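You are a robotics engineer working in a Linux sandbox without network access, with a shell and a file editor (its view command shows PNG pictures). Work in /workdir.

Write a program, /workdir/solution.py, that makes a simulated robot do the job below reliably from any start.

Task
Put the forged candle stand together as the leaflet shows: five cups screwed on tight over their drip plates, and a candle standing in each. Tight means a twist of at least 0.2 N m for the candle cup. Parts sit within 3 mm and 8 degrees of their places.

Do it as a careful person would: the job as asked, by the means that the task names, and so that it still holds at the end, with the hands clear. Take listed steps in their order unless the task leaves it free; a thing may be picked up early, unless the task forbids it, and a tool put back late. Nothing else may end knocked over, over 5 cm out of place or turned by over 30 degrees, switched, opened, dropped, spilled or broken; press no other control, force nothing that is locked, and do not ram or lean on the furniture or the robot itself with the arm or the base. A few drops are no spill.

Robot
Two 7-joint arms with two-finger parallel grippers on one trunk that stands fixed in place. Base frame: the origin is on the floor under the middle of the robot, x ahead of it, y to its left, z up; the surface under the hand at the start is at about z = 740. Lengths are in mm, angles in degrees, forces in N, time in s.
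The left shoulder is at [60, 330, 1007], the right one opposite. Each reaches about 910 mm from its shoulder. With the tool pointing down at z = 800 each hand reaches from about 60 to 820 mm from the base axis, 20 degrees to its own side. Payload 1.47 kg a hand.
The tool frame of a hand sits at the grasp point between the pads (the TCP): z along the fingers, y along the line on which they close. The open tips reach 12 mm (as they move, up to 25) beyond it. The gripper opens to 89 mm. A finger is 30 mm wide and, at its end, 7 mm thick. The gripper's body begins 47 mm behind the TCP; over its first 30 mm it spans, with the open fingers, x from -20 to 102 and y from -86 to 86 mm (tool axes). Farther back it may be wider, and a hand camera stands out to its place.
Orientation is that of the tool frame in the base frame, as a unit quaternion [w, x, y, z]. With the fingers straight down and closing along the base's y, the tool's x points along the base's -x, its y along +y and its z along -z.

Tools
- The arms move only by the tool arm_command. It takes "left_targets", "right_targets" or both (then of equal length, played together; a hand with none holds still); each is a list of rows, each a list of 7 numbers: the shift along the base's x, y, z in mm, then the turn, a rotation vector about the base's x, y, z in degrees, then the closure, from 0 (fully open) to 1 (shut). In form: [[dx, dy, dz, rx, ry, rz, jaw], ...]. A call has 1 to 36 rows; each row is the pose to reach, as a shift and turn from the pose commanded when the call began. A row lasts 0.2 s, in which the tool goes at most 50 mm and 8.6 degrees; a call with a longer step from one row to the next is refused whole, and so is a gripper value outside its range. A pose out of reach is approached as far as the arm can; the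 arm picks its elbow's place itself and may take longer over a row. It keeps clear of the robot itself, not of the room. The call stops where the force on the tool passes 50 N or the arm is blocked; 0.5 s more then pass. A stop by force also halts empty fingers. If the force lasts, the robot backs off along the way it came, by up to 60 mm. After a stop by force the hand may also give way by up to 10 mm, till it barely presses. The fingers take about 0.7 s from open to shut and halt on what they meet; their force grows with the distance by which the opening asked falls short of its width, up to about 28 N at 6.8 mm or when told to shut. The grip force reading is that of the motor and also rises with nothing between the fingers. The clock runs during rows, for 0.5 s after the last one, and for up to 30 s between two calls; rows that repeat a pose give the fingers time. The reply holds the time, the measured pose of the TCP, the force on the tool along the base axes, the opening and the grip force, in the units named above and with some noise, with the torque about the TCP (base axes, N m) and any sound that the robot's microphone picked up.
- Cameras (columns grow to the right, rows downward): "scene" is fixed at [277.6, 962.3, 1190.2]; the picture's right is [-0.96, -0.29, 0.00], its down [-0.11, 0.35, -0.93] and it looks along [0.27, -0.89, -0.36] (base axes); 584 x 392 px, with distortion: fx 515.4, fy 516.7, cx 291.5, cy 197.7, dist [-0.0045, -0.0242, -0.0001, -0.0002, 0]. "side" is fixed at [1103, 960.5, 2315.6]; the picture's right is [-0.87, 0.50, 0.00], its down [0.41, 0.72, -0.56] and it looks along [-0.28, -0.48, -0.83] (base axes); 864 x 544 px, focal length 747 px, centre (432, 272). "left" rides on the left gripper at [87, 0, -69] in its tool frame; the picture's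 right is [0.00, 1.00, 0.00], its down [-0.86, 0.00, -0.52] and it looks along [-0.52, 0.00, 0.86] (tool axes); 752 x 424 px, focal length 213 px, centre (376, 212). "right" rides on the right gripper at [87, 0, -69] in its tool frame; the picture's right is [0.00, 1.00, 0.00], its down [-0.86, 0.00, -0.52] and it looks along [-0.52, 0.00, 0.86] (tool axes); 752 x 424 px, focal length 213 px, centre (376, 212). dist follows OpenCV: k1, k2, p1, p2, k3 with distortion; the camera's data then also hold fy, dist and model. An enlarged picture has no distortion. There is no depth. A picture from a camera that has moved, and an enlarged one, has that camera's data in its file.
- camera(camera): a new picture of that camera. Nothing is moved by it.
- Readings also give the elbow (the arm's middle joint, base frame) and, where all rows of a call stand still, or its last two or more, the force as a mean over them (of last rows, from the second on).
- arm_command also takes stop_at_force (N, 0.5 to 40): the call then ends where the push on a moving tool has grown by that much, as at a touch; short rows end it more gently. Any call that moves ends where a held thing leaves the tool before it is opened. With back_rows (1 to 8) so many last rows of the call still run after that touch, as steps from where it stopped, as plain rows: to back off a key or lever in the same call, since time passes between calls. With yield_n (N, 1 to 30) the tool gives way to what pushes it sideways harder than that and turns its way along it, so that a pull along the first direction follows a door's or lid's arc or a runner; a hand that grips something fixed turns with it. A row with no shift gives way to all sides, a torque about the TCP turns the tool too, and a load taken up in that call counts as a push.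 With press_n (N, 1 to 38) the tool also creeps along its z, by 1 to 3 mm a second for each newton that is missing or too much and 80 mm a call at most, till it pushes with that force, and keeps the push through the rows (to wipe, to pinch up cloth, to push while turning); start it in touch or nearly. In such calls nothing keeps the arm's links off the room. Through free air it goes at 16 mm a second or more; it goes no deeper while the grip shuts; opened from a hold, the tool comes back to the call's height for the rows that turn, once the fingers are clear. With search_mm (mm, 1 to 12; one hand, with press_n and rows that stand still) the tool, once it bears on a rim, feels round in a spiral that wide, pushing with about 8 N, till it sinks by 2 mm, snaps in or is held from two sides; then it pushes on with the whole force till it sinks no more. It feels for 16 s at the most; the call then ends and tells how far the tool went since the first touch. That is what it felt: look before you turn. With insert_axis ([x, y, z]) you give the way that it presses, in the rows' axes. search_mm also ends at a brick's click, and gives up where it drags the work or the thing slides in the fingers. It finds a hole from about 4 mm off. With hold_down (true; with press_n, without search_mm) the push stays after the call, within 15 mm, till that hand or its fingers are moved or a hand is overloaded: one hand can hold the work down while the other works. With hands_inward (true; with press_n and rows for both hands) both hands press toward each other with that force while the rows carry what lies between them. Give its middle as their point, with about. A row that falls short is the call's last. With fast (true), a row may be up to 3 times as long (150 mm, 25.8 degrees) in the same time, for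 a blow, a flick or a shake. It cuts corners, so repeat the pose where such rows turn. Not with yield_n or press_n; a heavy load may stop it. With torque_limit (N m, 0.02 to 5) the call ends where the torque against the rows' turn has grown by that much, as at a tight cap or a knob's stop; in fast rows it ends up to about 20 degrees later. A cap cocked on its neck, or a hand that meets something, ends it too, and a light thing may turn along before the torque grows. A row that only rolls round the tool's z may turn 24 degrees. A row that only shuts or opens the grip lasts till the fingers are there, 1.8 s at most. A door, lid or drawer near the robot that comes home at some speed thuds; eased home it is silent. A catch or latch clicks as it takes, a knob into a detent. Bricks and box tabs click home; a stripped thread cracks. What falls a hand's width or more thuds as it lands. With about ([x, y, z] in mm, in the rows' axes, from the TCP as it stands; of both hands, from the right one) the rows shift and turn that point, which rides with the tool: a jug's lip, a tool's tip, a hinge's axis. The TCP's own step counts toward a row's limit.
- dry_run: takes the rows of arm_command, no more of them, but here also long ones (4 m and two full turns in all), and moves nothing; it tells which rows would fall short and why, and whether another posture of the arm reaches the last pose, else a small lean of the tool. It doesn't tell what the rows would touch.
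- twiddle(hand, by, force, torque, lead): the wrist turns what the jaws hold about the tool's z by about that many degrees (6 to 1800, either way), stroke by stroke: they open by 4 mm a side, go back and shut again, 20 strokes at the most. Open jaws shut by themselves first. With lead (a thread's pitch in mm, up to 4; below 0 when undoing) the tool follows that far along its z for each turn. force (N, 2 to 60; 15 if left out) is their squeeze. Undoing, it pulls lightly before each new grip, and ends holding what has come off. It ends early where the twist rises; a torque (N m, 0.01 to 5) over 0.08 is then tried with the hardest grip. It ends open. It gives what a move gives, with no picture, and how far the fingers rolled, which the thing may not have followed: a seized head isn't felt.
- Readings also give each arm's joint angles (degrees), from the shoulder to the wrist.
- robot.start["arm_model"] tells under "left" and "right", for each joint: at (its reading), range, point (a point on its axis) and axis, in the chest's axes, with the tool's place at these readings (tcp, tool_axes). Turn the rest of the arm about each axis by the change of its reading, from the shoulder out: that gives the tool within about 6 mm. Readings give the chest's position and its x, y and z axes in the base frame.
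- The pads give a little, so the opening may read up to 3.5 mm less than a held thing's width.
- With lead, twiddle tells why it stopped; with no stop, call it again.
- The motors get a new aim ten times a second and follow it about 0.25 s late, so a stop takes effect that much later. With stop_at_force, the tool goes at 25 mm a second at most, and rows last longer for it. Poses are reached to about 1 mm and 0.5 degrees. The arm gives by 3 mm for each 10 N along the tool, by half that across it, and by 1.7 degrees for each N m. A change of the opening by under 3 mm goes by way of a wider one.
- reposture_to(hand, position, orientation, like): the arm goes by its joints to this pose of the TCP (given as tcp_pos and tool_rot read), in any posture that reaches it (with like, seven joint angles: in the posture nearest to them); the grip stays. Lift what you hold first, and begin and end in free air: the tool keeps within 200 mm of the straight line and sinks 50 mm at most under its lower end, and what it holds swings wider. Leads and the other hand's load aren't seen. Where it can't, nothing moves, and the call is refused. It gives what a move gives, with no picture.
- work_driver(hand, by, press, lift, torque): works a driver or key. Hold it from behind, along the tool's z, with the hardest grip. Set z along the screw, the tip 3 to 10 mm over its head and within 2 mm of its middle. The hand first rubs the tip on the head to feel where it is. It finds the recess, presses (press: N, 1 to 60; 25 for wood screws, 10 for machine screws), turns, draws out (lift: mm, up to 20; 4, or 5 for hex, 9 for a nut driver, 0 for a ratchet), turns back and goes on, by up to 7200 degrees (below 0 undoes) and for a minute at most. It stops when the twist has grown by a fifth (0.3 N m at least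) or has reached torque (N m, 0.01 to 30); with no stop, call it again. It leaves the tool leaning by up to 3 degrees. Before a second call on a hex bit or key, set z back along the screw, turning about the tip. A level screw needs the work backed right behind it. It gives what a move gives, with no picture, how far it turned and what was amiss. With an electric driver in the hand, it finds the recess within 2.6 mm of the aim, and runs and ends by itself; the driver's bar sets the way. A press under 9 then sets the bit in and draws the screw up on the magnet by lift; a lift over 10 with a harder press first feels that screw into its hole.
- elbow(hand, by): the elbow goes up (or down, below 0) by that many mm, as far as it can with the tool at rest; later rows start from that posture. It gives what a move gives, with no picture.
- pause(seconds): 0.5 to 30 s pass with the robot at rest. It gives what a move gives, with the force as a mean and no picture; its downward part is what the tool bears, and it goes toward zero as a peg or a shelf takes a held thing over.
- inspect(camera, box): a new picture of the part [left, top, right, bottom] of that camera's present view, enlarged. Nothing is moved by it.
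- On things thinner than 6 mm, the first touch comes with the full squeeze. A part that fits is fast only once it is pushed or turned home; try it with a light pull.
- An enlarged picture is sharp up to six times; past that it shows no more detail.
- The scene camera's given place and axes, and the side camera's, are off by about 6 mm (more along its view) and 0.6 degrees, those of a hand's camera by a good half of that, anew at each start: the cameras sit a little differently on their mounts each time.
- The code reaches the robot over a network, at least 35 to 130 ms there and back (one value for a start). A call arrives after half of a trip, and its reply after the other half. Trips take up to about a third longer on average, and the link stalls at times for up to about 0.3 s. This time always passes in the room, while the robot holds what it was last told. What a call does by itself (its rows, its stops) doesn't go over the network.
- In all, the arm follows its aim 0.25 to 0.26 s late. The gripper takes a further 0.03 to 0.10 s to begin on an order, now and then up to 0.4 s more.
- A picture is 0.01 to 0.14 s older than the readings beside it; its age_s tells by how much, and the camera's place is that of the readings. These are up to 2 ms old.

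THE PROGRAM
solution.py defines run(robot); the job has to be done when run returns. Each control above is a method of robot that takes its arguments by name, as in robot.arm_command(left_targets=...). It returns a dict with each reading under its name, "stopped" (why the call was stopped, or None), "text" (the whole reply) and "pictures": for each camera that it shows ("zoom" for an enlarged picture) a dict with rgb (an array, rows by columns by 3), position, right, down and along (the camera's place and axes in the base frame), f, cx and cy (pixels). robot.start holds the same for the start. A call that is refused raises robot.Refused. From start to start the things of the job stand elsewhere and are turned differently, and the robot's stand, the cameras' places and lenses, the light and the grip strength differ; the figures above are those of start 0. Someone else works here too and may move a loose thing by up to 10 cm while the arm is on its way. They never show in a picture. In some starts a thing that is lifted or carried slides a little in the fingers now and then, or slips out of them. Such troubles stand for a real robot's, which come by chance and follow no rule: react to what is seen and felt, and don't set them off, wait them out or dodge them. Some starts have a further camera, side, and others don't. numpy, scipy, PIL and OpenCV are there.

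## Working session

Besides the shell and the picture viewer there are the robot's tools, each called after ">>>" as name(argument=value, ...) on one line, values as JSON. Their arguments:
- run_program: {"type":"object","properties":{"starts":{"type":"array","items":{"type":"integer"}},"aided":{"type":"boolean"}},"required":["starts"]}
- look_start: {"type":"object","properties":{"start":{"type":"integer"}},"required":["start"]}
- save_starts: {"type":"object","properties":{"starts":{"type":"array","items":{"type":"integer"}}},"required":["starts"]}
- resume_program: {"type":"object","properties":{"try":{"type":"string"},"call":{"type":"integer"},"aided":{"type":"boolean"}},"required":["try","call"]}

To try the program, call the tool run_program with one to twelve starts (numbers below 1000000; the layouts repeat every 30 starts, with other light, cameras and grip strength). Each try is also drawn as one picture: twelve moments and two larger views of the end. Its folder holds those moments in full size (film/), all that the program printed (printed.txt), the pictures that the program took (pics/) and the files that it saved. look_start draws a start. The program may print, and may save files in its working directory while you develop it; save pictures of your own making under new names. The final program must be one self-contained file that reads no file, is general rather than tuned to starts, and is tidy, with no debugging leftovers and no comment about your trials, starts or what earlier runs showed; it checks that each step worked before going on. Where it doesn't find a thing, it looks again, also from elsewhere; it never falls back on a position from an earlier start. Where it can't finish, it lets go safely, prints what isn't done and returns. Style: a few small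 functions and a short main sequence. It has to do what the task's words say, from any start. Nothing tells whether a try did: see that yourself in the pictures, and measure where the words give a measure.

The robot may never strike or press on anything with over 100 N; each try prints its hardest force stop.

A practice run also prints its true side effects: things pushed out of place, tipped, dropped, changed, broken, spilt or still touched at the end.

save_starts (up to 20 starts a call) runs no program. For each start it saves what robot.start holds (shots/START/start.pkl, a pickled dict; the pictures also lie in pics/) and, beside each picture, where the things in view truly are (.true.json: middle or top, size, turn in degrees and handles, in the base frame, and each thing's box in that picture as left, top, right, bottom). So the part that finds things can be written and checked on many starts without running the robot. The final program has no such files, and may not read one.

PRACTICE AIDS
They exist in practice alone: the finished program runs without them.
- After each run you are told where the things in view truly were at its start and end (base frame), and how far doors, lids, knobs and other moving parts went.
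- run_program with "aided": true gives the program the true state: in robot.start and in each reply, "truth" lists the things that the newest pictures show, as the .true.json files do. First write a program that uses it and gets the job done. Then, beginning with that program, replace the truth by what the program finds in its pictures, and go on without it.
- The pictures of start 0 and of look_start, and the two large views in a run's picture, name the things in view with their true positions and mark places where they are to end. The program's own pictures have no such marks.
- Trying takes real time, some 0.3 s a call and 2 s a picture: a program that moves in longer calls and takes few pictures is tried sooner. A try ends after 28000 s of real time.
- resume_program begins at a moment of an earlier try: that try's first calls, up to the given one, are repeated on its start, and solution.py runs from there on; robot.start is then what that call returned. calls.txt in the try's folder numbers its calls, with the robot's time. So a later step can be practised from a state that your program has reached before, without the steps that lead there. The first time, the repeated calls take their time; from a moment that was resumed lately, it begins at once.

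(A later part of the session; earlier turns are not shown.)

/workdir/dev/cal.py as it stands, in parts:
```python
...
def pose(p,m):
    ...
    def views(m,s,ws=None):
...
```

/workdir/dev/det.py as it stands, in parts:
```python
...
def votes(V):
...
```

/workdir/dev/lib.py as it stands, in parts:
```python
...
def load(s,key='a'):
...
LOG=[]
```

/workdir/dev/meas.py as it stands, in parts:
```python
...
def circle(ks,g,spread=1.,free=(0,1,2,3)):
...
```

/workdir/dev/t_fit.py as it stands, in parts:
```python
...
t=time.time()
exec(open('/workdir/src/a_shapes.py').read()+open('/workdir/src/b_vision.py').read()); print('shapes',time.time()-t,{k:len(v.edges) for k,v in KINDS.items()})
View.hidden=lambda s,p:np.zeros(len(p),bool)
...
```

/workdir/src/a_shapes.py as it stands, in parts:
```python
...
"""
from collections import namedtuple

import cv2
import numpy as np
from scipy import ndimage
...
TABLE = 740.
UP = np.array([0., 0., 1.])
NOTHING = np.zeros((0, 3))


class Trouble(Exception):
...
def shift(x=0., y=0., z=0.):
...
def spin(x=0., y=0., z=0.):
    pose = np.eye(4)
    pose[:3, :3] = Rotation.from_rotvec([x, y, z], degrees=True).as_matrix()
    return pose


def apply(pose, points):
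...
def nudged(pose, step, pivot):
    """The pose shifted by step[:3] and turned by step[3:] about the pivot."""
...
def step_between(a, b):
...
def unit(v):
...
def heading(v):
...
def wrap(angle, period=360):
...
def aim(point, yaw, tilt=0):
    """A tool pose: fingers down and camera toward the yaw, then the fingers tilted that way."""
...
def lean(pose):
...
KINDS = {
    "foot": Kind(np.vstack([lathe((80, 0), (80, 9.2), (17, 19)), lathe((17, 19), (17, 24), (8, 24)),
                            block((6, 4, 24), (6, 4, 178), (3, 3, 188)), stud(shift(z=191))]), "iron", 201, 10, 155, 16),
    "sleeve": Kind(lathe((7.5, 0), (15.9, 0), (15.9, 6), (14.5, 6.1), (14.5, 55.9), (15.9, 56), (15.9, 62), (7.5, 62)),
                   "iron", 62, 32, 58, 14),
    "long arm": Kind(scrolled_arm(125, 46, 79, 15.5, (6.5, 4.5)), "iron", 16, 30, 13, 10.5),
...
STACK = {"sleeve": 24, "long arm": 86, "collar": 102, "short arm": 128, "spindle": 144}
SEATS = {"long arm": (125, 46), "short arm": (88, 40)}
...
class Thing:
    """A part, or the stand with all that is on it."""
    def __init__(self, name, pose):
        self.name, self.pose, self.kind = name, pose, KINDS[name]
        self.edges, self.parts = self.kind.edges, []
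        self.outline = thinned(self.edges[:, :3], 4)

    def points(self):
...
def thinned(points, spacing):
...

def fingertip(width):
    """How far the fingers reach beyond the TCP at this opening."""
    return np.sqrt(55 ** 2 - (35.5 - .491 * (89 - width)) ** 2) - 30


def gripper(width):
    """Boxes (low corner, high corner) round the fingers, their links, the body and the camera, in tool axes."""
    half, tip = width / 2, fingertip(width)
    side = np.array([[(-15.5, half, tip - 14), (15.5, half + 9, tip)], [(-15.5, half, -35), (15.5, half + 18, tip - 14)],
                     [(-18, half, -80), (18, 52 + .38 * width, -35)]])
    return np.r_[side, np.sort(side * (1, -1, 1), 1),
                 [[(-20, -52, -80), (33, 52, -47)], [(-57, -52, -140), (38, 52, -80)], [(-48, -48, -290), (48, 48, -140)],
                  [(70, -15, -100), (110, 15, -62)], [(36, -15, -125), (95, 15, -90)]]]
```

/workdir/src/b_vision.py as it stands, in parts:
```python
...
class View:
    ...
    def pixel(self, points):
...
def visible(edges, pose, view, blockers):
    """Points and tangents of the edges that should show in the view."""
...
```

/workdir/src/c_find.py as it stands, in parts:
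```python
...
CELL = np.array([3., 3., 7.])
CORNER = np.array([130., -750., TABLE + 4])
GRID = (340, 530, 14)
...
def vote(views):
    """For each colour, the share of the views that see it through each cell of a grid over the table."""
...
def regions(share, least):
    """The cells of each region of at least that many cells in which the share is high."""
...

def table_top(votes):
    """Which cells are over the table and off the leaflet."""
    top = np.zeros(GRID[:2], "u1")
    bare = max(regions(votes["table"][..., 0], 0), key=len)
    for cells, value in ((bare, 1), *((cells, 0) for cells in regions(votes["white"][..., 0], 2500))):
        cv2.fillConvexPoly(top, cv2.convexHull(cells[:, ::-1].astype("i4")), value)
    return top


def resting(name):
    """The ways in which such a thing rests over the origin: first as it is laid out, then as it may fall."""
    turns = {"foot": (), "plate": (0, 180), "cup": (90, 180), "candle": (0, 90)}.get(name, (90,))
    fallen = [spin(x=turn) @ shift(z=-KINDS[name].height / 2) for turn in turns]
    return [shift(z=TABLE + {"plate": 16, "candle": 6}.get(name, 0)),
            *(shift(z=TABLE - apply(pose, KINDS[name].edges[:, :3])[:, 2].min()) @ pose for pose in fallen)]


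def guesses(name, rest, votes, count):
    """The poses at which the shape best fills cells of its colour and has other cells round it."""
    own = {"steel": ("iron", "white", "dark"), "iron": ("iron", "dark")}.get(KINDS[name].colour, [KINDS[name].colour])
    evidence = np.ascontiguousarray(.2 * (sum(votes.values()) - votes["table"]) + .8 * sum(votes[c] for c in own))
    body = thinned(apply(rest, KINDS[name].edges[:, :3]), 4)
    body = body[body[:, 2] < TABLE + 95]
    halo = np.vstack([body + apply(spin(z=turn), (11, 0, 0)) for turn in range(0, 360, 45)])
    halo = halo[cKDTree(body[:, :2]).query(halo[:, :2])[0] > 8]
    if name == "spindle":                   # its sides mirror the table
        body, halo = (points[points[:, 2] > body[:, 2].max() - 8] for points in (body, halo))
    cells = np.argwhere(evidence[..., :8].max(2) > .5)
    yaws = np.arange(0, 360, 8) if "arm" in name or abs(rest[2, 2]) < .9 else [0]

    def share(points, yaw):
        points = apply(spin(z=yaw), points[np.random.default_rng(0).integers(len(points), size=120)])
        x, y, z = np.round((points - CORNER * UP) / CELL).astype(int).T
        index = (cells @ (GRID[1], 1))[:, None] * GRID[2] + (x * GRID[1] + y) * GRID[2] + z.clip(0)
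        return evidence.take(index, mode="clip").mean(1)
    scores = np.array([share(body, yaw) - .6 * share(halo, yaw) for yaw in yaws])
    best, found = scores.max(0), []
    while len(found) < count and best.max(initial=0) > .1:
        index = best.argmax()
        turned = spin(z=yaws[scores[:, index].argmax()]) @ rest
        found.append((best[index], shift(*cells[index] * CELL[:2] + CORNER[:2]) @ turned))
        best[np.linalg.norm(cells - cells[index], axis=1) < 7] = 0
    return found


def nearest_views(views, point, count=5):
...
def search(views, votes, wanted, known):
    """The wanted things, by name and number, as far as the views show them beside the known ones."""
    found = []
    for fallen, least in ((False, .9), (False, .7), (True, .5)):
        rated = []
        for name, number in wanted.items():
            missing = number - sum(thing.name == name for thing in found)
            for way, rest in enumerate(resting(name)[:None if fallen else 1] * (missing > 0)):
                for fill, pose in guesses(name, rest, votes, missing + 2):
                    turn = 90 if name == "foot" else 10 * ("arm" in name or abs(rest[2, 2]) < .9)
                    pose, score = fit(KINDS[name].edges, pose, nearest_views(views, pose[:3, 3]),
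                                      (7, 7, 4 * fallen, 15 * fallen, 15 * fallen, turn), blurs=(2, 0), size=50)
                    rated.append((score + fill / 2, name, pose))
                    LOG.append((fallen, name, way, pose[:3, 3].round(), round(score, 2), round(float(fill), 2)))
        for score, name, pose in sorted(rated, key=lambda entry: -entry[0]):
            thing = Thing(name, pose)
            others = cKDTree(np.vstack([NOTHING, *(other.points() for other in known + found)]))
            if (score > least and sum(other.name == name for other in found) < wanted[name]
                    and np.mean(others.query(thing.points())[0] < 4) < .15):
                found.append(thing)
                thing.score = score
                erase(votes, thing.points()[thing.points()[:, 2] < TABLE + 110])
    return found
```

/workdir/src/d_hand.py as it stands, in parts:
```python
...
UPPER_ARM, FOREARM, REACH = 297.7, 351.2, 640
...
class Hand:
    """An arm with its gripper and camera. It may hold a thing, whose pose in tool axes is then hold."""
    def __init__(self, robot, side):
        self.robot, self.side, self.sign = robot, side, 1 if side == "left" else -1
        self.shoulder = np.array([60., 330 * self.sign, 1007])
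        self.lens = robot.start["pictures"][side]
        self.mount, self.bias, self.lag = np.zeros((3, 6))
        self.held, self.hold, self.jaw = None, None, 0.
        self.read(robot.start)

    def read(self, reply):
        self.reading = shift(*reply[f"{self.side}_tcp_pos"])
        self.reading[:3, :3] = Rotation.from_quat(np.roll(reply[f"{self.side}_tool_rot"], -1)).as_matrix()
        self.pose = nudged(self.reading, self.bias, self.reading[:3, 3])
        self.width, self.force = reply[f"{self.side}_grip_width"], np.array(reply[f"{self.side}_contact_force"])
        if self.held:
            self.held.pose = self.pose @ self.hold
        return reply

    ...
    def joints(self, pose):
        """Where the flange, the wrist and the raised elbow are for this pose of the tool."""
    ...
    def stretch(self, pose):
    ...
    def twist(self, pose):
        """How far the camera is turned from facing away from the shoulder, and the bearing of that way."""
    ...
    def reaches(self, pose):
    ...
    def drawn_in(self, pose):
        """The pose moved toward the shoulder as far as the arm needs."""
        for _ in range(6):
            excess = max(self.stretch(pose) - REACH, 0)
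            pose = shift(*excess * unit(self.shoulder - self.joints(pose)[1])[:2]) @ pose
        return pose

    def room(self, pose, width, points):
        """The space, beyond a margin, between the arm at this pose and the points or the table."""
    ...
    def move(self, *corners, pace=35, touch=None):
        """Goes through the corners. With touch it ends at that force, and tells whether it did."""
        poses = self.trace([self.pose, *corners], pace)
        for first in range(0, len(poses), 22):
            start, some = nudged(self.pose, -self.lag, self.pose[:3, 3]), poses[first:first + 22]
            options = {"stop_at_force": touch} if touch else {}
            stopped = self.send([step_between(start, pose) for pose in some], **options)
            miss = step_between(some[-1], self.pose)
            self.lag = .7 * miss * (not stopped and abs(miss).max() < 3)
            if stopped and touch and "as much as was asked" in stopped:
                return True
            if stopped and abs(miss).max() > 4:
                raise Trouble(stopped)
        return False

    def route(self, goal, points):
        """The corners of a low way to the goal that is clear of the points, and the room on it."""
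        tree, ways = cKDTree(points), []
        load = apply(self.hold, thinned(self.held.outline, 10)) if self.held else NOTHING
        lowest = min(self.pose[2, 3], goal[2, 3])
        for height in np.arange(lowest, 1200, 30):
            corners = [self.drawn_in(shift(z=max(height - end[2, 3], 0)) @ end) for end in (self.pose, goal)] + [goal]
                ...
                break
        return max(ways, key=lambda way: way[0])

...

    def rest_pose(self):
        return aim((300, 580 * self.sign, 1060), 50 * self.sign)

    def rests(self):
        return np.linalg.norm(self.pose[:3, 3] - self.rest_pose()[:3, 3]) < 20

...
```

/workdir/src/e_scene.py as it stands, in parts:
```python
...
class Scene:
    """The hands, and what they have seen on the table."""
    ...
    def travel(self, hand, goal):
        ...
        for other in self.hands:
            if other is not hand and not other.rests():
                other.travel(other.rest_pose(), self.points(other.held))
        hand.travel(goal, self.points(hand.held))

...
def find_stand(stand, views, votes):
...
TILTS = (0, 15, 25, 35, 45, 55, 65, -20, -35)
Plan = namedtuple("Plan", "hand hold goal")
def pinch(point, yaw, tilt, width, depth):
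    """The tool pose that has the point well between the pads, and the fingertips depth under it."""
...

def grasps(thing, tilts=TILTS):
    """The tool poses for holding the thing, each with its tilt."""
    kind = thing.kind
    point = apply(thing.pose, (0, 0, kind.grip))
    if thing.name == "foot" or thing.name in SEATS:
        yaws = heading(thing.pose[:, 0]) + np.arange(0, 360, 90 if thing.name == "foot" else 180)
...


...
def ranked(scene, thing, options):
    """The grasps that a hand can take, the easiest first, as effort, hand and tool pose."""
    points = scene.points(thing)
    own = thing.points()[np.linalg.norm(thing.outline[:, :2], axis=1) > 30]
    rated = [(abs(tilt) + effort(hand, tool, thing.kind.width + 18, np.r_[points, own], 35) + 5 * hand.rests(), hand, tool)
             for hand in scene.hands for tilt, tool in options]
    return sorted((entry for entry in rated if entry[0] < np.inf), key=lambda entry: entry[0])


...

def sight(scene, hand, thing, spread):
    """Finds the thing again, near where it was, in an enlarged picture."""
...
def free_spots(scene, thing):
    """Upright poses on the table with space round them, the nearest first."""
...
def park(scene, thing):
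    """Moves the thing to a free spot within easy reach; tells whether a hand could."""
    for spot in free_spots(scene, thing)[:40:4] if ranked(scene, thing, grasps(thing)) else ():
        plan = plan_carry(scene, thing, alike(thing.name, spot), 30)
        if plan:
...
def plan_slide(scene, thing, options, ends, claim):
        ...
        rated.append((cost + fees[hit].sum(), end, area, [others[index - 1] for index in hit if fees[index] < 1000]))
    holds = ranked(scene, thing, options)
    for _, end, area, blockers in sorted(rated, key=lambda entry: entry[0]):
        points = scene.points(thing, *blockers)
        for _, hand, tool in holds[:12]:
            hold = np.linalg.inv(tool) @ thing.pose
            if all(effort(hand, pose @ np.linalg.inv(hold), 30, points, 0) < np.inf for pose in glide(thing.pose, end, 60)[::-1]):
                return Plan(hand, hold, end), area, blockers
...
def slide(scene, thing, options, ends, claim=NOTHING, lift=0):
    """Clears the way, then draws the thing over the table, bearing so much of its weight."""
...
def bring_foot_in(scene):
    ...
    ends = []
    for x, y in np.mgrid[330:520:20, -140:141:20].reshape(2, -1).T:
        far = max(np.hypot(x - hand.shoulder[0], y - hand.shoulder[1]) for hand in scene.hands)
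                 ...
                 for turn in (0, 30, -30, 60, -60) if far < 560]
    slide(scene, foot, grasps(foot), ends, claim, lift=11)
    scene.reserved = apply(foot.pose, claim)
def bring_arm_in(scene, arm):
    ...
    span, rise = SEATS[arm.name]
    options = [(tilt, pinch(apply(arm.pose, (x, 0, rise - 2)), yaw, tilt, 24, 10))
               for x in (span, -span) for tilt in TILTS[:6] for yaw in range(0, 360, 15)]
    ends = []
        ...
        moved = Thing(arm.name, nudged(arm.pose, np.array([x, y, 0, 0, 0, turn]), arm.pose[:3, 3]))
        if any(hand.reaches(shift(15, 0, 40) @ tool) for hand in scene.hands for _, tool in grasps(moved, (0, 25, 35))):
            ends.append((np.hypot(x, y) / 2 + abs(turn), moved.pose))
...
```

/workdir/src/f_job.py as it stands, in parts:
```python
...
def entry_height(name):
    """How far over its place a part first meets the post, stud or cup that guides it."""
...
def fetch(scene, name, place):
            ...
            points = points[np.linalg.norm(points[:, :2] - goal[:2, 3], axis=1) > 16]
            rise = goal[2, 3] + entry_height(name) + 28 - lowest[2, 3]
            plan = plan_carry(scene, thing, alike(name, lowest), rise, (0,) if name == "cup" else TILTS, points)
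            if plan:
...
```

View /tmp/m.png

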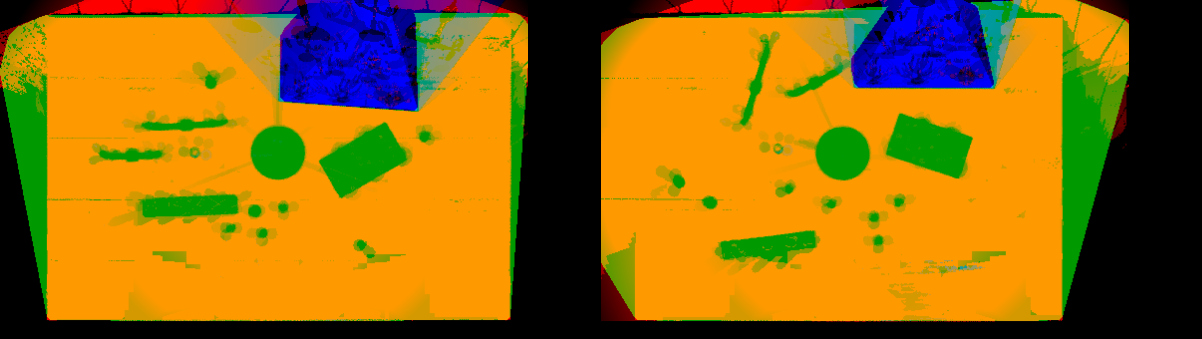

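```bash
cd /workdir; python3 - <<'E'
s=open('src/c_find.py').read()
a=s.index('def table_top'); b=s.index('def resting')
s=s[:a]+'''def table_top(votes):
    """Which cells are over the table and off the leaflet."""
    top = np.zeros(GRID[:2], "u1")
    top[tuple(max(regions(votes["table"][..., 0], 0), key=len).T)] = 1
    return ndimage.binary_fill_holes(cv2.morphologyEx(top, cv2.MORPH_CLOSE, np.ones((25, 25))))


'''+s[b:]
s=s.replace('''                    turn = 90 if name == "foot" else 10 * ("arm" in name or abs(rest[2, 2]) < .9)
''','''                    tilt = 15 if fallen else 4 * (name == "candle")
                    turn = 10 * (name in SEATS or abs(rest[2, 2]) < .9)
''').replace("15 * fallen, 15 * fallen, turn","tilt, tilt, turn").replace('"arm" in name','name in SEATS').replace("((False, .9), (False, .7), (True, .5))","((False, .9), (False, .6), (True, .55))")
open('src/c_find.py','w').write(s)
E
(python3 dev/t_search.py a 0 1 2 3 4 5 > /tmp/o1 2>&1 & python3 dev/t_search.py a 6 7 8 9 10 11 > /tmp/o2 2>&1; wait); cat /tmp/o1 /tmp/o2 | cut -c1-200
```

```text
0 18s 19 foot:1.00 slee:1.37 long:1.08 coll:1.38 shor:1.02 spin:0.00 plat:1.33 cup:1.27 cand:0.64 cups 5 MISS spindle [688. 252. 763.] tilt 0 d=999 [] MISS candle [527. 209. 791.] tilt 0 d=53 [(True, 
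1 12s 21 foot:1.00 slee:1.43 long:1.01 coll:1.19 shor:1.06 spin:1.19 plat:1.29 cup:1.30 cand:0.62 cups 5
2 13s 21 foot:1.00 slee:1.45 long:1.04 coll:1.39 shor:1.00 spin:1.17 plat:1.32 cup:1.30 cand:0.74 cups 5
3 16s 20 foot:1.00 slee:1.52 long:1.10 coll:1.36 shor:0.95 spin:0.00 plat:1.24 cup:1.31 cand:0.67 cups 5 MISS spindle [700. 306. 763.] tilt 0 d=999 []
4 17s 20 foot:1.00 slee:1.38 long:1.10 coll:1.26 shor:0.96 spin:0.00 plat:1.37 cup:1.24 cand:0.73 cups 5 MISS foot [653. 112. 840.] tilt 0 d=83 [] MISS spindle [821. 253. 763.] tilt 0 d=999 []
5 19s 20 foot:1.00 slee:1.56 long:1.11 coll:1.43 shor:1.13 spin:0.00 plat:1.41 cup:1.35 cand:0.69 cups 5 MISS spindle [687. 403. 763.] tilt 0 d=999 []
6 15s 21 foot:1.00 slee:1.34 long:0.97 coll:1.29 shor:1.03 spin:1.45 plat:1.34 cup:1.25 cand:0.64 cups 5 MISS candle [533. 220. 791.] tilt 0 d=11 [(True, 'candle', 1, ([542., 241., 746.]), (0.3), 0.53
7 15s 21 foot:1.00 slee:1.39 long:1.11 coll:1.39 shor:1.01 spin:1.33 plat:1.26 cup:1.37 cand:0.58 cups 5 MISS candle [429. 192. 791.] tilt 0 d=13 [(True, 'candle', 0, ([440., 160., 745.]), (0.26), 0.3
8 16s 20 foot:1.00 slee:1.43 long:1.05 coll:1.41 shor:1.04 spin:0.00 plat:1.32 cup:1.26 cand:0.73 cups 5 MISS spindle [647. 226. 763.] tilt 0 d=999 []
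9 15s 21 foot:1.00 slee:1.36 long:1.09 coll:1.41 shor:0.95 spin:1.18 plat:1.32 cup:1.28 cand:0.70 cups 5
10 16s 21 foot:1.00 slee:1.49 long:1.12 coll:1.50 shor:1.04 spin:1.21 plat:1.37 cup:1.31 cand:0.73 cups 5
11 15s 21 foot:1.00 slee:1.54 long:1.13 coll:1.38 shor:1.07 spin:1.16 plat:1.36 cup:1.37 cand:0.63 cups 5
```

```bash
cd /workdir; cat > /tmp/t6.py <<'E'
exec(open('/workdir/dev/lib.py').read())
V,T=load(0); votes=vote(V); top=table_top(votes)
i,j=((np.array([688,252])-CORNER[:2])/3).round().astype(int)
print(top[i,j]); 
for c in votes: print(c,votes[c][i+3,j,:9])
for sh in votes.values(): sh[top==0]=0
st=Thing('foot',shift(z=TABLE)); find_stand(st,V,votes); F=search(V,votes,COUNTS,[st])
for l in LOG:
    if l[1]=='spindle' and l[2]==0: print(l)
print(fit(KINDS['spindle'].edges,shift(688,252,740),nearest_views(V,np.array([688,252,740.])),(7,7,0,0,0,0),blurs=(2,0))[1])
E
python3 /tmp/t6.py
```

```text
True
table [0.36 0.67 0.84 0.67 0.06 0.   0.   0.45 0.84]
iron [0.   0.   0.   0.16 0.94 0.84 1.   0.39 0.  ]
wax [0. 0. 0. 0. 0. 0. 0. 0. 0.]
brown [0. 0. 0. 0. 0. 0. 0. 0. 0.]
copper [0. 0. 0. 0. 0. 0. 0. 0. 0.]
brass [0. 0. 0. 0. 0. 0. 0. 0. 0.]
white [0.   0.   0.   0.   0.   0.16 0.   0.16 0.16]
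dark [0.64 0.33 0.16 0.16 0.   0.   0.   0.   0.  ]
(False, 'spindle', 0, array([ 212., -686.,  740.]), np.float64(0.03), 0.78)
(False, 'spindle', 0, array([ 413., -247.,  740.]), np.float64(0.41), 0.76)
(False, 'spindle', 0, array([196., 683., 740.]), np.float64(0.02), 0.75)
(False, 'spindle', 0, array([ 212., -686.,  740.]), np.float64(0.03), 0.78)
(False, 'spindle', 0, array([196., 683., 740.]), np.float64(0.02), 0.75)
(False, 'spindle', 0, array([ 197., -298.,  740.]), np.float64(-0.01), 0.71)
(True, 'spindle', 0, array([ 196., -671.,  737.]), np.float64(0.08), 0.78)
(True, 'spindle', 0, array([200., 674., 745.]), np.float64(0.07), 0.75)
(True, 'spindle', 0, array([ 206., -304.,  738.]), np.float64(0.04), 0.71)
0.8860270404815673
```

```bash
cd /workdir; sed -i 's/missing + 2)/missing + 6)/; s/return ndimage.binary_fill_holes(cv2.morphologyEx(top, cv2.MORPH_CLOSE, np.ones((25, 25))))/top = ndimage.binary_fill_holes(cv2.morphologyEx(top, cv2.MORPH_CLOSE, np.ones((25, 25))))\n    return ndimage.binary_erosion(top, iterations=5)/' src/c_find.py
cat > dev/tail.py <<'E'

# ---- development harness
import os as _os, time as _time, pickle as _pickle, traceback as _tb
np.set_printoptions(suppress=True,precision=1,linewidth=250)
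class _Log(list):
    clock=0; calls=0; pics=0
    def append(s,x):
        if isinstance(x,str): open('log.txt','a').write(f'[{s.clock:.0f}s c{s.calls}] {x}\n')
LOG=_Log()
class _Robot:
    def __init__(s,r): s.r=r; s.start=r.start; s.Refused=r.Refused
    def __getattr__(s,k):
        def f(**kw):
            r=getattr(s.r,k)(**kw); LOG.calls+=1; LOG.clock=r.get('clock',LOG.clock)
            if r.get('pictures'): LOG.pics+=1; LOG.truth=r.get('truth')
            if k=='arm_command':
                side='left' if 'left_targets' in kw else 'right'; rows=kw[side+'_targets']
                extra=' | '.join(l for l in r['text'].split('\n') if not l.startswith(('left_','right_','chest','clock')) and 'joints allow' not in l)
                open('moves.txt','a').write(f"[{LOG.clock:.0f}s c{LOG.calls}] {side} n={len(rows)} {np.array(rows[-1])} -> {r[side+'_tcp_pos']} w={r[side+'_grip_width']} F={r[side+'_contact_force']} T={r[side+'_wrist_torque']} q={np.round(r[side+'_joint angles']).astype(int)} {extra}\n")
                if extra and 'as much as was asked' not in extra: LOG.append('NOTE '+extra[:200])
            return r
        return f
_fit=fit
def fit(edges,pose,views,spread,blockers=NOTHING,**kw):
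    p,sc=_fit(edges,pose,views,spread,blockers,**kw)
    if len(views)==1:
        import sys; who=sys._getframe(1).f_code.co_name; v=views[0]; n=len(_os.listdir('fits'))//2
        LOG.append(f'  fit#{n} {who} {sc:.2f} at {p[:3,3]} moved {step_between(pose,p)}')
        im=(255*(v.rgb/255.)**.7).astype('u1')
        for u in v.pixel(visible(edges,p,v,blockers)[0]): cv2.circle(im,tuple((u*8).round().astype(int).tolist()),8,(0,255,0),-1,cv2.LINE_AA,3)
        cv2.putText(im,f'{n} {who} {sc:.2f}',(5,25),0,.9,(255,0,0),2); cv2.imwrite(f'fits/{n:03d}.jpg',im[...,::-1])
        d=dict(v.__dict__,fields={},rgb=cv2.imencode('.jpg',v.rgb,[1,97])[1])
        _pickle.dump((who,edges.astype('f4'),pose,d,spread,blockers[np.linalg.norm(blockers-v.eye,axis=1)<300].astype('f4'),kw,p,sc,getattr(LOG,'truth',None)),open(f'fits/{n:03d}.pkl','wb'))
    return p,sc
def _wrap(name,text):
    f=globals()[name]
    def g(*a,**k):
        LOG.append(name+' '+text(*a,**k)); return f(*a,**k)
    globals()[name]=g
def _tool(p): return f'{p[:3,3]} yaw {wrap(heading(p[:3,1])+90):.0f} tilt {180-lean(p):.0f}'
_wrap('take',lambda sc,h,t,hold:f'{t.name} {h.side} '+_tool(t.pose@np.linalg.inv(hold)))
_wrap('put_down',lambda sc,h,g:f'{h.held.name} at {g[:3,3]}')
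def _state(sc): return dict(stand=sc.stand and (sc.stand.pose,sc.stand.parts),loose=[(t.name,t.pose) for t in sc.loose],fixed=sc.fixed,spots=sc.spots,reserved=sc.reserved,hands=[(h.mount,h.bias,h.lag,h.jaw) for h in sc.hands])
def restore(sc,f):
    d=_pickle.load(open(f,'rb')); sc.stand=Thing('foot',d['stand'][0])
    for n,p in d['stand'][1]: sc.stand.add(Thing(n,sc.stand.pose@p))
    sc.loose=[Thing(*a) for a in d['loose']]; sc.fixed,sc.spots,sc.reserved=d['fixed'],d['spots'],d['reserved']
    for h,v in zip(sc.hands,d['hands']): h.mount,h.bias,h.lag,h.jaw=v
_insist=insist
def insist(sc,step,*a):
    _pickle.dump(_state(sc),open(f'state_{LOG.calls}.pkl','wb')); LOG.append(f'== {step.__name__} {a[0] if a else ""} cpu {_time.process_time():.0f}'); return _insist(sc,step,*a)
_vote=vote
def vote(views):
    _pickle.dump([dict(v.__dict__,fields={}) for v in views],open(f'views_{LOG.calls}.pkl','wb')); return _vote(views)
_survey=Scene.survey
def _s(sc):
    _survey(sc); LOG.append('survey: foot %s %.0f; '%(sc.stand.pose[:2,3],heading(sc.stand.pose[:,0]))+'; '.join(f'{t.name} {t.pose[:3,3].round().astype(int)} {lean(t.pose):.0f} {t.score:.2f}' for t in sc.loose))
Scene.survey=_s
_run=run
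def run(robot):
    _os.makedirs('fits',exist_ok=True)
    try: globals().get('experiment',_run)(_Robot(robot))
    except Exception: LOG.append('CRASH '+_tb.format_exc()); print('crash')
    LOG.append(f'end cpu {_time.process_time():.0f}')
E
cat > dev/build.sh <<'E'
cd /workdir; cat src/[a-y]_*.py dev/tail.py $1 > solution.py; python3 -m py_compile solution.py
E
(python3 dev/t_search.py a 0 1 2 3 4 5 > /tmp/o1 2>&1 & python3 dev/t_search.py a 6 7 8 9 10 11 > /tmp/o2 2>&1; wait); cat /tmp/o1 /tmp/o2 | cut -c1-160
cat > dev/mock.py <<'E'
"""kinematic dry run of the whole job on found layouts: no physics, perfect sight"""
exec(open('/workdir/dev/lib.py').read())
class L(list):
    def append(s,x):
        if VERB: print('   ',x)
LOG=L(); VERB=os.environ.get('V')
class Robot:
    class Refused(Exception): pass
    def __init__(s):
        s.P={'left':aim((300,580,1060),50),'right':aim((300,-580,1060),-50)}; s.w={'left':9,'right':9}; s.t=0; s.start=dict(s.reply(),pictures={'left':0,'right':0}); s.n=0
    def reply(s):
        r={'stopped':None,'text':'twist'}
        for k,p in s.P.items(): r.update({k+'_tcp_pos':p[:3,3],k+'_tool_rot':np.roll(Rotation.from_matrix(p[:3,:3]).as_quat(),1),k+'_grip_width':s.w[k],k+'_contact_force':[0,0,0]})
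        return r
    def arm_command(s,left_targets=None,right_targets=None,**kw):
        k='left' if left_targets else 'right'; R=np.array(left_targets or right_targets); d=np.diff(np.r_[np.zeros((1,6)),R[:,:6]],axis=0)
        assert np.linalg.norm(d[:,:3],axis=1).max()<50 and np.linalg.norm(d[:,3:],axis=1).max()<8.6,(d,)
        s.P[k]=nudged(s.P[k],R[-1,:6],s.P[k][:3,3]); s.t+=.2*len(R)+.6; s.n+=1
        if R[-1,6]<1: s.w[k]=89*(1-R[-1,6])
        elif s.w[k]>18 and not R[:,:6].any() and s.open: s.w[k]-=18
        s.open=R[-1,6]<1
        return s.reply()
    def twiddle(s,**k): return s.reply()
Hand.look=lambda s,p=None:None
def fit(e,p,*a,**k): return p,1
def check_hold(h,v): return 0
_take,_put,_route=take,put_down,Hand.route
def take(sc,h,t,hold):
    p=t.pose@np.linalg.inv(hold); OUT.append(f'{t.name[:4]}{h.side[0].upper()}{180-lean(p):.0f}'); _take(sc,h,t,hold)
def put_down(sc,h,g): OUT.append('>park'); _put(sc,h,g)
def route(s,g,p):
    r=_route(s,g,p)
    if r[0]<-8: OUT.append(f'(room {r[0]:.0f})')
    return r
Hand.route=route
def insist(sc,step,*a):
    step(sc,*a)
    if step is bring_foot_in: OUT.append(f'->{sc.stand.pose[:2,3].round()}')
Hand.unwind=lambda s:None
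for s in map(int,sys.argv[1:]):
    F,fx,top=pickle.load(open(f'/tmp/found_a{s}.pkl','rb')); OUT=[]
    def survey(sc):
        sc.stand=Thing(*F[0]); sc.loose=[Thing(*f) for f in F[1:]]; sc.fixed=fx
        sc.spots=np.argwhere(ndimage.binary_erosion(top,iterations=20)[::8,::8])*8*CELL[:2]+CORNER[:2]
    Scene.survey=survey; r=Robot(); t=time.time()
    try: run(r)
    except Trouble as e: OUT.append(f'TROUBLE {e}')
    print(s,f'{r.t:.0f}s {r.n} calls cpu {time.time()-t:.0f}:',*OUT,flush=True)
E
python3 dev/mock.py 1
```

```text
0 18s 20 foot:1.00 slee:1.37 long:1.08 coll:1.38 shor:1.02 spin:1.23 plat:1.33 cup:1.27 cand:0.64 cups 5 MISS candle [527. 209. 791.] tilt 0 d=53 [(True, 'candl
1 16s 21 foot:1.00 slee:1.43 long:1.01 coll:1.19 shor:1.06 spin:1.19 plat:1.29 cup:1.30 cand:0.62 cups 5
2 15s 21 foot:1.00 slee:1.45 long:1.04 coll:1.39 shor:1.00 spin:1.17 plat:1.32 cup:1.30 cand:0.74 cups 5
3 17s 21 foot:1.00 slee:1.52 long:1.10 coll:1.36 shor:0.95 spin:1.21 plat:1.24 cup:1.31 cand:0.67 cups 5
4 16s 21 foot:1.00 slee:1.38 long:1.10 coll:1.26 shor:0.96 spin:1.18 plat:1.37 cup:1.24 cand:0.73 cups 5 MISS foot [653. 112. 840.] tilt 0 d=83 []
5 16s 21 foot:1.00 slee:1.56 long:1.11 coll:1.43 shor:1.13 spin:1.27 plat:1.41 cup:1.35 cand:0.69 cups 5
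6 20s 21 foot:1.00 slee:1.34 long:0.97 coll:1.29 shor:1.03 spin:1.45 plat:1.34 cup:1.25 cand:0.64 cups 5 MISS candle [533. 220. 791.] tilt 0 d=11 [(True, 'candl
7 19s 21 foot:1.00 slee:1.39 long:1.11 coll:1.39 shor:1.01 spin:1.33 plat:1.26 cup:1.37 cand:0.58 cups 5 MISS candle [429. 192. 791.] tilt 0 d=13 [(True, 'candl
8 16s 21 foot:1.00 slee:1.43 long:1.05 coll:1.41 shor:1.04 spin:1.19 plat:1.32 cup:1.26 cand:0.73 cups 5
9 16s 21 foot:1.00 slee:1.36 long:1.09 coll:1.41 shor:0.95 spin:1.18 plat:1.32 cup:1.28 cand:0.70 cups 5
10 17s 21 foot:1.00 slee:1.49 long:1.12 coll:1.50 shor:1.04 spin:1.21 plat:1.37 cup:1.31 cand:0.73 cups 5
11 17s 21 foot:1.00 slee:1.54 long:1.13 coll:1.38 shor:1.07 spin:1.16 plat:1.36 cup:1.37 cand:0.63 cups 5
1 366s 260 calls cpu 106: sleeL0 >park cupL0 >park cupR0 >park footL25 ->[350. -60.] sleeL0 longL25 longL25 collL0 shorL0 spinL0 platR0 platR15 platR35 platR0 platR20 cupR0 cupR0 >park cupR0 >park cupR0 >park cupR0 >park TROUBLE no hand can take the cup
```

```bash
cd /workdir; python3 - <<'E'
s=open('src/e_scene.py').read()
a=s.index('def grasps'); b=s.index('def sight')
s=s[:a]+'''def grasps(thing, tilt):
    """The tool poses with this tilt for holding the thing."""
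    kind = thing.kind
    point = apply(thing.pose, (0, 0, kind.grip))
    if thing.name == "foot" or thing.name in SEATS:
        yaws = heading(thing.pose[:, 0]) + np.arange(0, 360, 90 if thing.name == "foot" else 180)
    else:
        yaws = heading(thing.pose[:, 2]) + np.array([0, 180]) if 30 < lean(thing.pose) < 150 else range(0, 360, 15)
    return [pinch(point, yaw, tilt, kind.width, min(kind.depth, point[2] - TABLE - 2.5)) for yaw in yaws]


def backed(tool, distance=60):
    return tool @ shift(z=-distance)


def around(points, pose):
    """The points that an arm working at this pose could meet."""
    return points[(np.linalg.norm(points - pose[:3, 3], axis=1) < 260) | (points[:, 2] > TABLE + 70)]


def effort(hand, tool, width, points, rise):
    """How awkward it is to come to this tool pose and to rise from it; infinite if it cannot be done."""
    if not (hand.reaches(tool) and hand.reaches(shift(z=rise) @ tool)):
        return np.inf
    room = min(hand.room(pose, width, points) for pose in (tool, backed(tool)))
    return np.inf if room < 0 else (1.5 * max(10 - room, 0) + max(hand.stretch(tool) - 600, 0) / 4
                                    + abs(hand.twist(tool)[0]) / 15 + 5 * hand.rests())


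def ranked(scene, thing, tools, points):
    """Each hand's two easiest of the tool poses, as effort, hand and the thing's pose in the hand."""
    own = thing.points()[np.linalg.norm(thing.points() - tools[0][:3, 3], axis=1) > 45]
    points, best = around(np.r_[points, own], tools[0]), []
    for hand in scene.hands:
        rated = [(effort(hand, tool, thing.kind.width + 18, points, 35), hand, np.linalg.inv(tool) @ thing.pose)
                 for tool in tools]
        best += sorted(rated, key=first)[:2]
    return [entry for entry in best if entry[0] < np.inf]


def alike(name, pose):
    """The poses in which such a thing is as good as at this pose."""
    poses = [pose @ spin(z=yaw) for yaw in range(0, 360, 180 if name in SEATS else 15)]
    if name in STACK and name not in SEATS:
        poses += [pose @ shift(z=KINDS[name].height) @ spin(x=180) for pose in poses]
    return poses


def plan_carry(scene, thing, place, rise, tilts=TILTS):
    """The easiest way to take the thing to the place, or None."""
    points, best = scene.points(thing), (np.inf, None)
    there = around(points[np.linalg.norm(points[:, :2] - place[:2, 3], axis=1) > 16], place)
    for tilt in tilts:
        for cost, hand, hold in ranked(scene, thing, grasps(thing, tilt), points) if abs(tilt) < best[0] else ():
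            for goal in alike(thing.name, place):
                end = goal @ np.linalg.inv(hold)
                if end[2, 2] < -.4 and abs(tilt) + cost < best[0]:
                    total = abs(tilt) + cost + effort(hand, end, thing.kind.width + 14, there, rise)
                    best = min(best, (total, Plan(hand, hold, goal)), key=first)
    return best[1]


'''+s[b:]
s=s.replace('''    for spot in free_spots(scene, thing)[:40:4] if ranked(scene, thing, grasps(thing)) else ():
        plan = plan_carry(scene, thing, alike(thing.name, spot), 30)''','''    tilts = [tilt for tilt in TILTS if ranked(scene, thing, grasps(thing, tilt), scene.points(thing))]
    for spot in free_spots(scene, thing)[:60:5] if tilts else ():
        plan = plan_carry(scene, thing, spot, 30, tilts)''')
s=s.replace('''    holds = ranked(scene, thing, options)
    for _, end, area, blockers in sorted(rated, key=lambda entry: entry[0]):
        points = scene.points(thing, *blockers)
        for _, hand, tool in holds[:12]:
            hold = np.linalg.inv(tool) @ thing.pose
            if all(''','''    holds = sorted(((tilt + cost, hand, hold) for tilt, tools in options
                    for cost, hand, hold in ranked(scene, thing, tools, scene.points(thing))), key=first)
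    for _, end, area, blockers in sorted(rated, key=first)[:60]:
        points = scene.points(thing, *blockers)
        for _, hand, hold in holds:
            if all(''')
s=s.replace("slide(scene, foot, grasps(foot), ends","slide(scene, foot, [(tilt, grasps(foot, tilt)) for tilt in TILTS[:6]], ends")
s=s.replace('''[(tilt, pinch(apply(arm.pose, (x, 0, rise - 2)), yaw, tilt, 24, 10))
               for x in (span, -span) for tilt in TILTS[:6] for yaw in range(0, 360, 15)]''','''[(tilt, [pinch(apply(arm.pose, (x, 0, rise - 2)), yaw, tilt, 24, 10) for yaw in range(0, 360, 15)])
               for x in (span, -span) for tilt in TILTS[:6]]''')
s=s.replace("for hand in scene.hands for _, tool in grasps(moved, (0, 25, 35))):","for hand in scene.hands\n               for tilt in (0, 25, 35) for tool in grasps(moved, tilt)):")
s=s.replace("np.mgrid[330:520:20,","np.mgrid[380:520:20,").replace("key=lambda entry: entry[0]","key=first")
open('src/e_scene.py','w').write(s)
s=open('src/f_job.py').read()
s=s.replace('''            points = scene.points(thing)
            points = points[np.linalg.norm(points[:, :2] - goal[:2, 3], axis=1) > 16]
            rise = goal[2, 3] + entry_height(name) + 28 - lowest[2, 3]
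            plan = plan_carry(scene, thing, alike(name, lowest), rise, (0,) if name == "cup" else TILTS, points)''','''            rise = goal[2, 3] + entry_height(name) + 28 - lowest[2, 3]
            plan = plan_carry(scene, thing, lowest, rise, (0,) if name == "cup" else TILTS)''')
open('src/f_job.py','w').write(s)
s=open('src/a_shapes.py').read()
s=s.replace("from collections import namedtuple\n","from collections import namedtuple\nfrom functools import lru_cache\nfrom operator import itemgetter\n").replace("NOTHING = np.zeros((0, 3))\n","NOTHING = np.zeros((0, 3))\nfirst = itemgetter(0)\n")
s=s.replace("def gripper(width)","@lru_cache(None)\ndef gripper(width)")
s=s.replace('''        self.outline = thinned(self.edges[:, :3], 4)
''','''        self.outline = OUTLINES[name]
''').replace('''def fingertip(''','''OUTLINES = {name: thinned(kind.edges[:, :3], 4.5) for name, kind in KINDS.items()}


def fingertip(''')
s=s.replace("    pose[:3, :3] = Rotation.from_rotvec([x, y, z], degrees=True).as_matrix()\n","    pose[:3, :3] = cv2.Rodrigues(np.radians([x, y, z]))[0]\n")
open('src/a_shapes.py','w').write(s)
s=open('src/d_hand.py').read()
s=s.replace("for first in range(0, len(poses), 22):","for index in range(0, len(poses), 22):").replace("poses[first:first + 22]","poses[index:index + 22]").replace("key=lambda way: way[0]","key=first")
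s=s.replace("        return aim((300, 580 * self.sign, 1060), 50 * self.sign)\n","XX").replace("    def rest_pose(self):\nXX\n","").replace("self.rest_pose()","self.rest")
s=s.replace('''        self.lens =''','''        self.rest = aim((300, 580 * self.sign, 1060), 50 * self.sign)
        self.lens =''')
open('src/d_hand.py','w').write(s)
s=open('src/e_scene.py').read().replace("other.rest_pose()","other.rest");open('src/e_scene.py','w').write(s)
E
free -m | head -2; python3 -m cProfile -s cumtime dev/mock.py 1 | head -40 | cut -c1-330 | grep -v "^$" | awk 'NR<2||NR>4' | head -26
```

```text
               total        used        free      shared  buff/cache   available
Mem:            3987         346        3417          13         443        3640
1 466s 323 calls cpu 50: sleeR0 >park cupR0 >park cupR0 >park footL25 ->[380. -40.] sleeL0 longL25 longL25 collL0 shorL0 spinL0 platR0 platR0 platR35 platR0 platR20 cupR0 cupR0 cupR0 cupR0 cupR0 candR0 candR0 candL0 candL0 candL0
    396/1    0.054    0.000   50.877   50.877 {built-in method builtins.exec}
        1    0.001    0.001   50.877   50.877 mock.py:1(<module>)
        1    0.001    0.001   49.698   49.698 <string>:1117(run)
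       21    0.000    0.000   49.682    2.366 mock.py:36(insist)
       20    0.002    0.000   38.127    1.906 <string>:1067(mount)
       48    0.001    0.000   28.372    0.591 <string>:673(travel)
       51    0.001    0.000   28.339    0.556 <string>:636(travel)
       51    0.002    0.000   25.986    0.510 mock.py:31(route)
       51    1.239    0.024   25.984    0.509 <string>:618(route)
       20    0.002    0.000   24.227    1.211 <string>:987(fetch)
    10007    9.510    0.001   23.299    0.002 <string>:574(room)
       25    0.001    0.000   14.920    0.597 mock.py:28(take)
       25    0.003    0.000   14.916    0.597 <string>:814(take)
       23    0.000    0.000   14.030    0.610 <string>:833(pick_up)
      466    0.296    0.001   13.593    0.029 <string>:589(trace)
       20    0.003    0.000   13.559    0.678 <string>:1036(lower)
        2    0.003    0.002   13.559    6.779 <string>:928(slide)
   109961    4.850    0.000   13.277    0.000 <string>:544(joints)
       20    0.038    0.002   13.205    0.660 <string>:1009(line_up)
     4797    0.108    0.000   13.077    0.003 <string>:760(effort)
     7254    1.006    0.000   13.011    0.002 <string>:567(drawn_in)
        1    0.003    0.003   11.554   11.554 <string>:951(bring_foot_in)
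59262/45678    0.064    0.000   11.261    0.000 {built-in method builtins.min}
     6792    0.034    0.000   11.115    0.002 <string>:764(<genexpr>)
   591049    4.769    0.000   10.281    0.000 _linalg.py:2623(norm)
```

```bash
cd /workdir; python3 - <<'E'
s=open('src/d_hand.py').read()
s=s.replace('''        for _ in range(6):
            excess = max(self.stretch(pose) - REACH, 0)
            pose = shift(*excess * unit(self.shoulder - self.joints(pose)[1])[:2]) @ pose
''','''        for _ in range(6):
            back = self.shoulder - self.joints(pose)[1]
            if back @ back <= REACH ** 2:
                break
            pose = shift(*(back - REACH * unit(back))[:2]) @ pose
''')
open('src/d_hand.py','w').write(s)
E
wc -l src/*; sh dev/build.sh
```

```text
  191 src/a_shapes.py
  108 src/b_vision.py
  181 src/c_find.py
  174 src/d_hand.py
  325 src/e_scene.py
  151 src/f_job.py
 1130 total
```

>>> run_program(starts=[0], aided=true)

```text
start 0: the program ran to its end; ended at 779 s after 383 calls; force stops 0; side effects: none; picture: runs/016_start0/film.png
truly, at the start (base frame, mm): candle stand foot middle [687.0, 2.0, 840.0], turned -68.0 degrees; twisted sleeve middle [898.0, 204.0, 771.0], turned 28.0 degrees; long scrolled arm middle [771.0, 278.0, 768.0], turned -87.0 degrees; brass collar middle [511.0, 71.0, 753.0], turned -136.0 degrees; short scrolled arm middle [679.0, 440.0, 765.0], turned 91.0 degrees; bright spindle middle [688.0, 252.0, 763.0], turned 15.0 degrees; drip plate middle [585.0, -196.0, 760.0], turned -60.0 degrees; candle middle [521.0, 377.0, 791.0], turned -88.0 degrees; drip plate middle [631.0, -274.0, 760.0], turned -60.0 degrees; candle middle [523.0, 321.0, 791.0], turned -88.0 degrees; drip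 plate middle [676.0, -351.0, 760.0], turned -60.0 degrees; candle middle [525.0, 265.0, 791.0], turned -88.0 degrees; drip plate middle [677.0, -195.0, 760.0], turned -60.0 degrees; candle middle [527.0, 209.0, 791.0], turned -88.0 degrees; drip plate middle [722.0, -272.0, 760.0], turned -60.0 degrees; candle middle [529.0, 153.0, 791.0], turned -88.0 degrees
truly, at the end (base frame, mm): candle stand foot middle [380.0, -102.0, 840.0], turned -121.0 degrees; twisted sleeve middle [379.0, -101.0, 795.0], turned -4.0 degrees; long scrolled arm middle [771.0, 278.0, 768.0], turned -87.0 degrees; brass collar middle [511.0, 71.0, 753.0], turned -136.0 degrees; short scrolled arm middle [679.0, 440.0, 765.0], turned 91.0 degrees; bright spindle middle [688.0, 252.0, 763.0], turned 15.0 degrees; drip plate middle [585.0, -196.0, 760.0], turned -60.0 degrees; candle middle [521.0, 377.0, 791.0], turned -88.0 degrees; drip plate middle [631.0, -274.0, 760.0], turned -60.0 degrees; candle middle [523.0, 321.0, 791.0], turned -88.0 degrees; drip plate middle [676.0, -351.0, 760.0], turned -60.0 degrees; candle middle [525.0, 265.0, 791.0], turned -88.0 degrees; drip plate middle [677.0, -195.0, 760.0], turned -60.0 degrees; candle middle [527.0, 209.0, 791.0], turned -88.0 degrees; drip plate middle [722.0, -272.0, 760.0], turned -60.0 degrees; candle middle [529.0, 153.0, 791.0], turned -88.0 degrees
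Trouble: the foot is not where it was
Trouble: the sleeve does not sit on its place
Not found: sleeve
Trouble: no sleeve in sight
Not found: sleeve
Trouble: no sleeve in sight
Not found: sleeve
Trouble: no sleeve in sight
Not found: sleeve
Trouble: no sleeve in sight
crash
```

```bash
cd /workdir; cut -c1-220 $(ls -d runs/*/ | tail -1)log.txt | head -70
```

```text
[64s c35] survey: foot [688.1   1.8] 2; plate [ 723 -273  756] 0 1.46; plate [ 678 -195  756] 0 1.45; sleeve [898 204 740] 0 1.42; plate [ 631 -274  756] 0 1.42; plate [ 677 -352  756] 0 1.40; collar [511  71 740] 0 1.40
[64s c35] == bring_foot_in  cpu 22
[64s c35] take cup right [518.5 -13.1 778.7] yaw 30 tilt 0
[89s c38]   fit#0 sight 0.95 at [519.1 -13.4 740. ] moved [ 0.6 -0.2  0.   0.   0.   0. ]
[94s c42] put_down cup at [370. 114. 740.]
[102s c47] take foot right [687.3   1.8 907.1] yaw 2 tilt 15
[106s c50]   fit#1 sight 0.87 at [688.6   2.  740. ] moved [ 0.6  0.2  0.   0.   0.  -4.6]
[128s c67]   fit#2 sight 0.06 at [381.4 -91.  740. ] moved [ 3.3 10.8  0.   0.   0.  12. ]
[128s c67] TROUBLE the foot is not where it was
[184s c100] survey: foot [ 459.3 -144.4] -31; plate [ 678 -195  756] 0 1.48; plate [ 631 -274  756] 0 1.47; plate [ 723 -273  756] 0 1.45; sleeve [898 204 740] 0 1.44; plate [ 677 -352  756] 0 1.42; plate [ 586 -196  756
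[184s c100] take foot right [ 459.3 -144.4  903.9] yaw 59 tilt 0
[204s c103]   fit#3 sight 0.87 at [ 459.8 -143.9  740. ] moved [0.5 0.5 0.  0.  0.  2.8]
[217s c114]   fit#4 sight 0.84 at [ 381.1 -101.6  740. ] moved [ 2.  -0.4  0.   0.   0.  -0.5]
[217s c114] == mount sleeve cpu 45
[217s c114] take sleeve left [892.2 205.7 812.3] yaw -15 tilt 45
[228s c118]   fit#5 sight 1.06 at [897.3 204.4 740. ] moved [-1.1  0.4  0.   0.   0.   0. ]
[239s c124]   fit#6 check_hold 1.17 at [ 383.2 -104.5  964. ] moved [ 2.8 -3.8 -6.1 -3.7 -2.5  0.3]
[239s c124]   fit#7 line_up 0.83 at [ 380.1 -101.1  739. ] moved [-0.9  0.5 -1.   0.   0.   0. ]
[240s c126]   fit#8 check_hold 1.06 at [ 381.2 -101.3  972.8] moved [ 1.5  0.9  3.4  0.8 -1.5  1.1]
[240s c126]   fit#9 line_up 0.75 at [ 380.  -101.3  740. ] moved [-0.1 -0.3  1.   0.   0.   0. ]
[248s c129] lower sleeve: entry 177 end 40.5 left 41.4 miss [ 0.6 -0.6 41.4 -0.  -0.  -0. ] F [ 0.2  0.2 -1.8]
[251s c132]   fit#10 mount 0.48 at [ 379.  -101.   757.7] moved [-1.   0.3 -6.3  0.   0.   0. ]
[251s c132] mounted sleeve: score 0.48 off [-1.   0.3 -6.3  0.   0.   0. ]
[251s c132] TROUBLE the sleeve does not sit on its place
[374s c197] survey: foot [ 380.8 -101.6] -31; plate [ 677 -352  756] 0 1.50; spindle [688 253 740] 0 1.49; collar [511  71 740] 0 1.48; plate [ 678 -195  756] 0 1.47; plate [ 724 -272  756] 0 1.43; plate [ 631 -274  756]
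[374s c197] TROUBLE no sleeve in sight
[513s c259] survey: foot [ 381.  -101.8] -29; plate [ 677 -352  756] 0 1.52; plate [ 678 -194  756] 0 1.47; collar [511  71 740] 0 1.47; spindle [688 252 740] 0 1.46; plate [ 631 -274  756] 0 1.44; plate [ 724 -272  756]
[513s c259] TROUBLE no sleeve in sight
[646s c321] survey: foot [ 380.9 -101.8] -29; plate [ 678 -195  756] 0 1.51; plate [ 677 -352  756] 0 1.49; collar [511  71 740] 0 1.47; spindle [688 252 740] 0 1.43; plate [ 631 -273  756] 0 1.40; plate [ 723 -272  756]
[646s c321] TROUBLE no sleeve in sight
[778s c383] survey: foot [ 380.9 -101.7] -29; plate [ 678 -195  756] 0 1.49; plate [ 677 -352  756] 0 1.49; collar [511  71 740] 0 1.48; plate [ 631 -274  756] 0 1.47; plate [ 723 -272  756] 0 1.43; spindle [688 252 740]
[778s c383] TROUBLE no sleeve in sight
[778s c383] CRASH Traceback (most recent call last):
  File "solution.py", line 1192, in run
    try: globals().get('experiment',_run)(_Robot(robot))
         ~~~~~~~~~~~~~~~~~~~~~~~~~~~~~~~~^^^^^^^^^^^^^^^
  File "solution.py", line 1127, in run
    insist(scene, mount, name, shift(z=height) @ spin(z=90 * (name == "short arm")))
    ~~~~~~^^^^^^^^^^^^^^^^^^^^^^^^^^^^^^^^^^^^^^^^^^^^^^^^^^^^^^^^^^^^^^^^^^^^^^^^^^
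  File "solution.py", line 1181, in insist
    _pickle.dump(_state(sc),open(f'state_{LOG.calls}.pkl','wb')); LOG.append(f'== {step.__name__} {a[0] if a else ""} cpu {_time.process_time():.0f}'); return _insist(sc,step,*a)
                                                                                                                                                               ~~~~~~~^^^^^^^^^^^^
  File "solution.py", line 1116, in insist
    raise Trouble("gave up")
<run_path>.Trouble: gave up

[778s c383] end cpu 179
```

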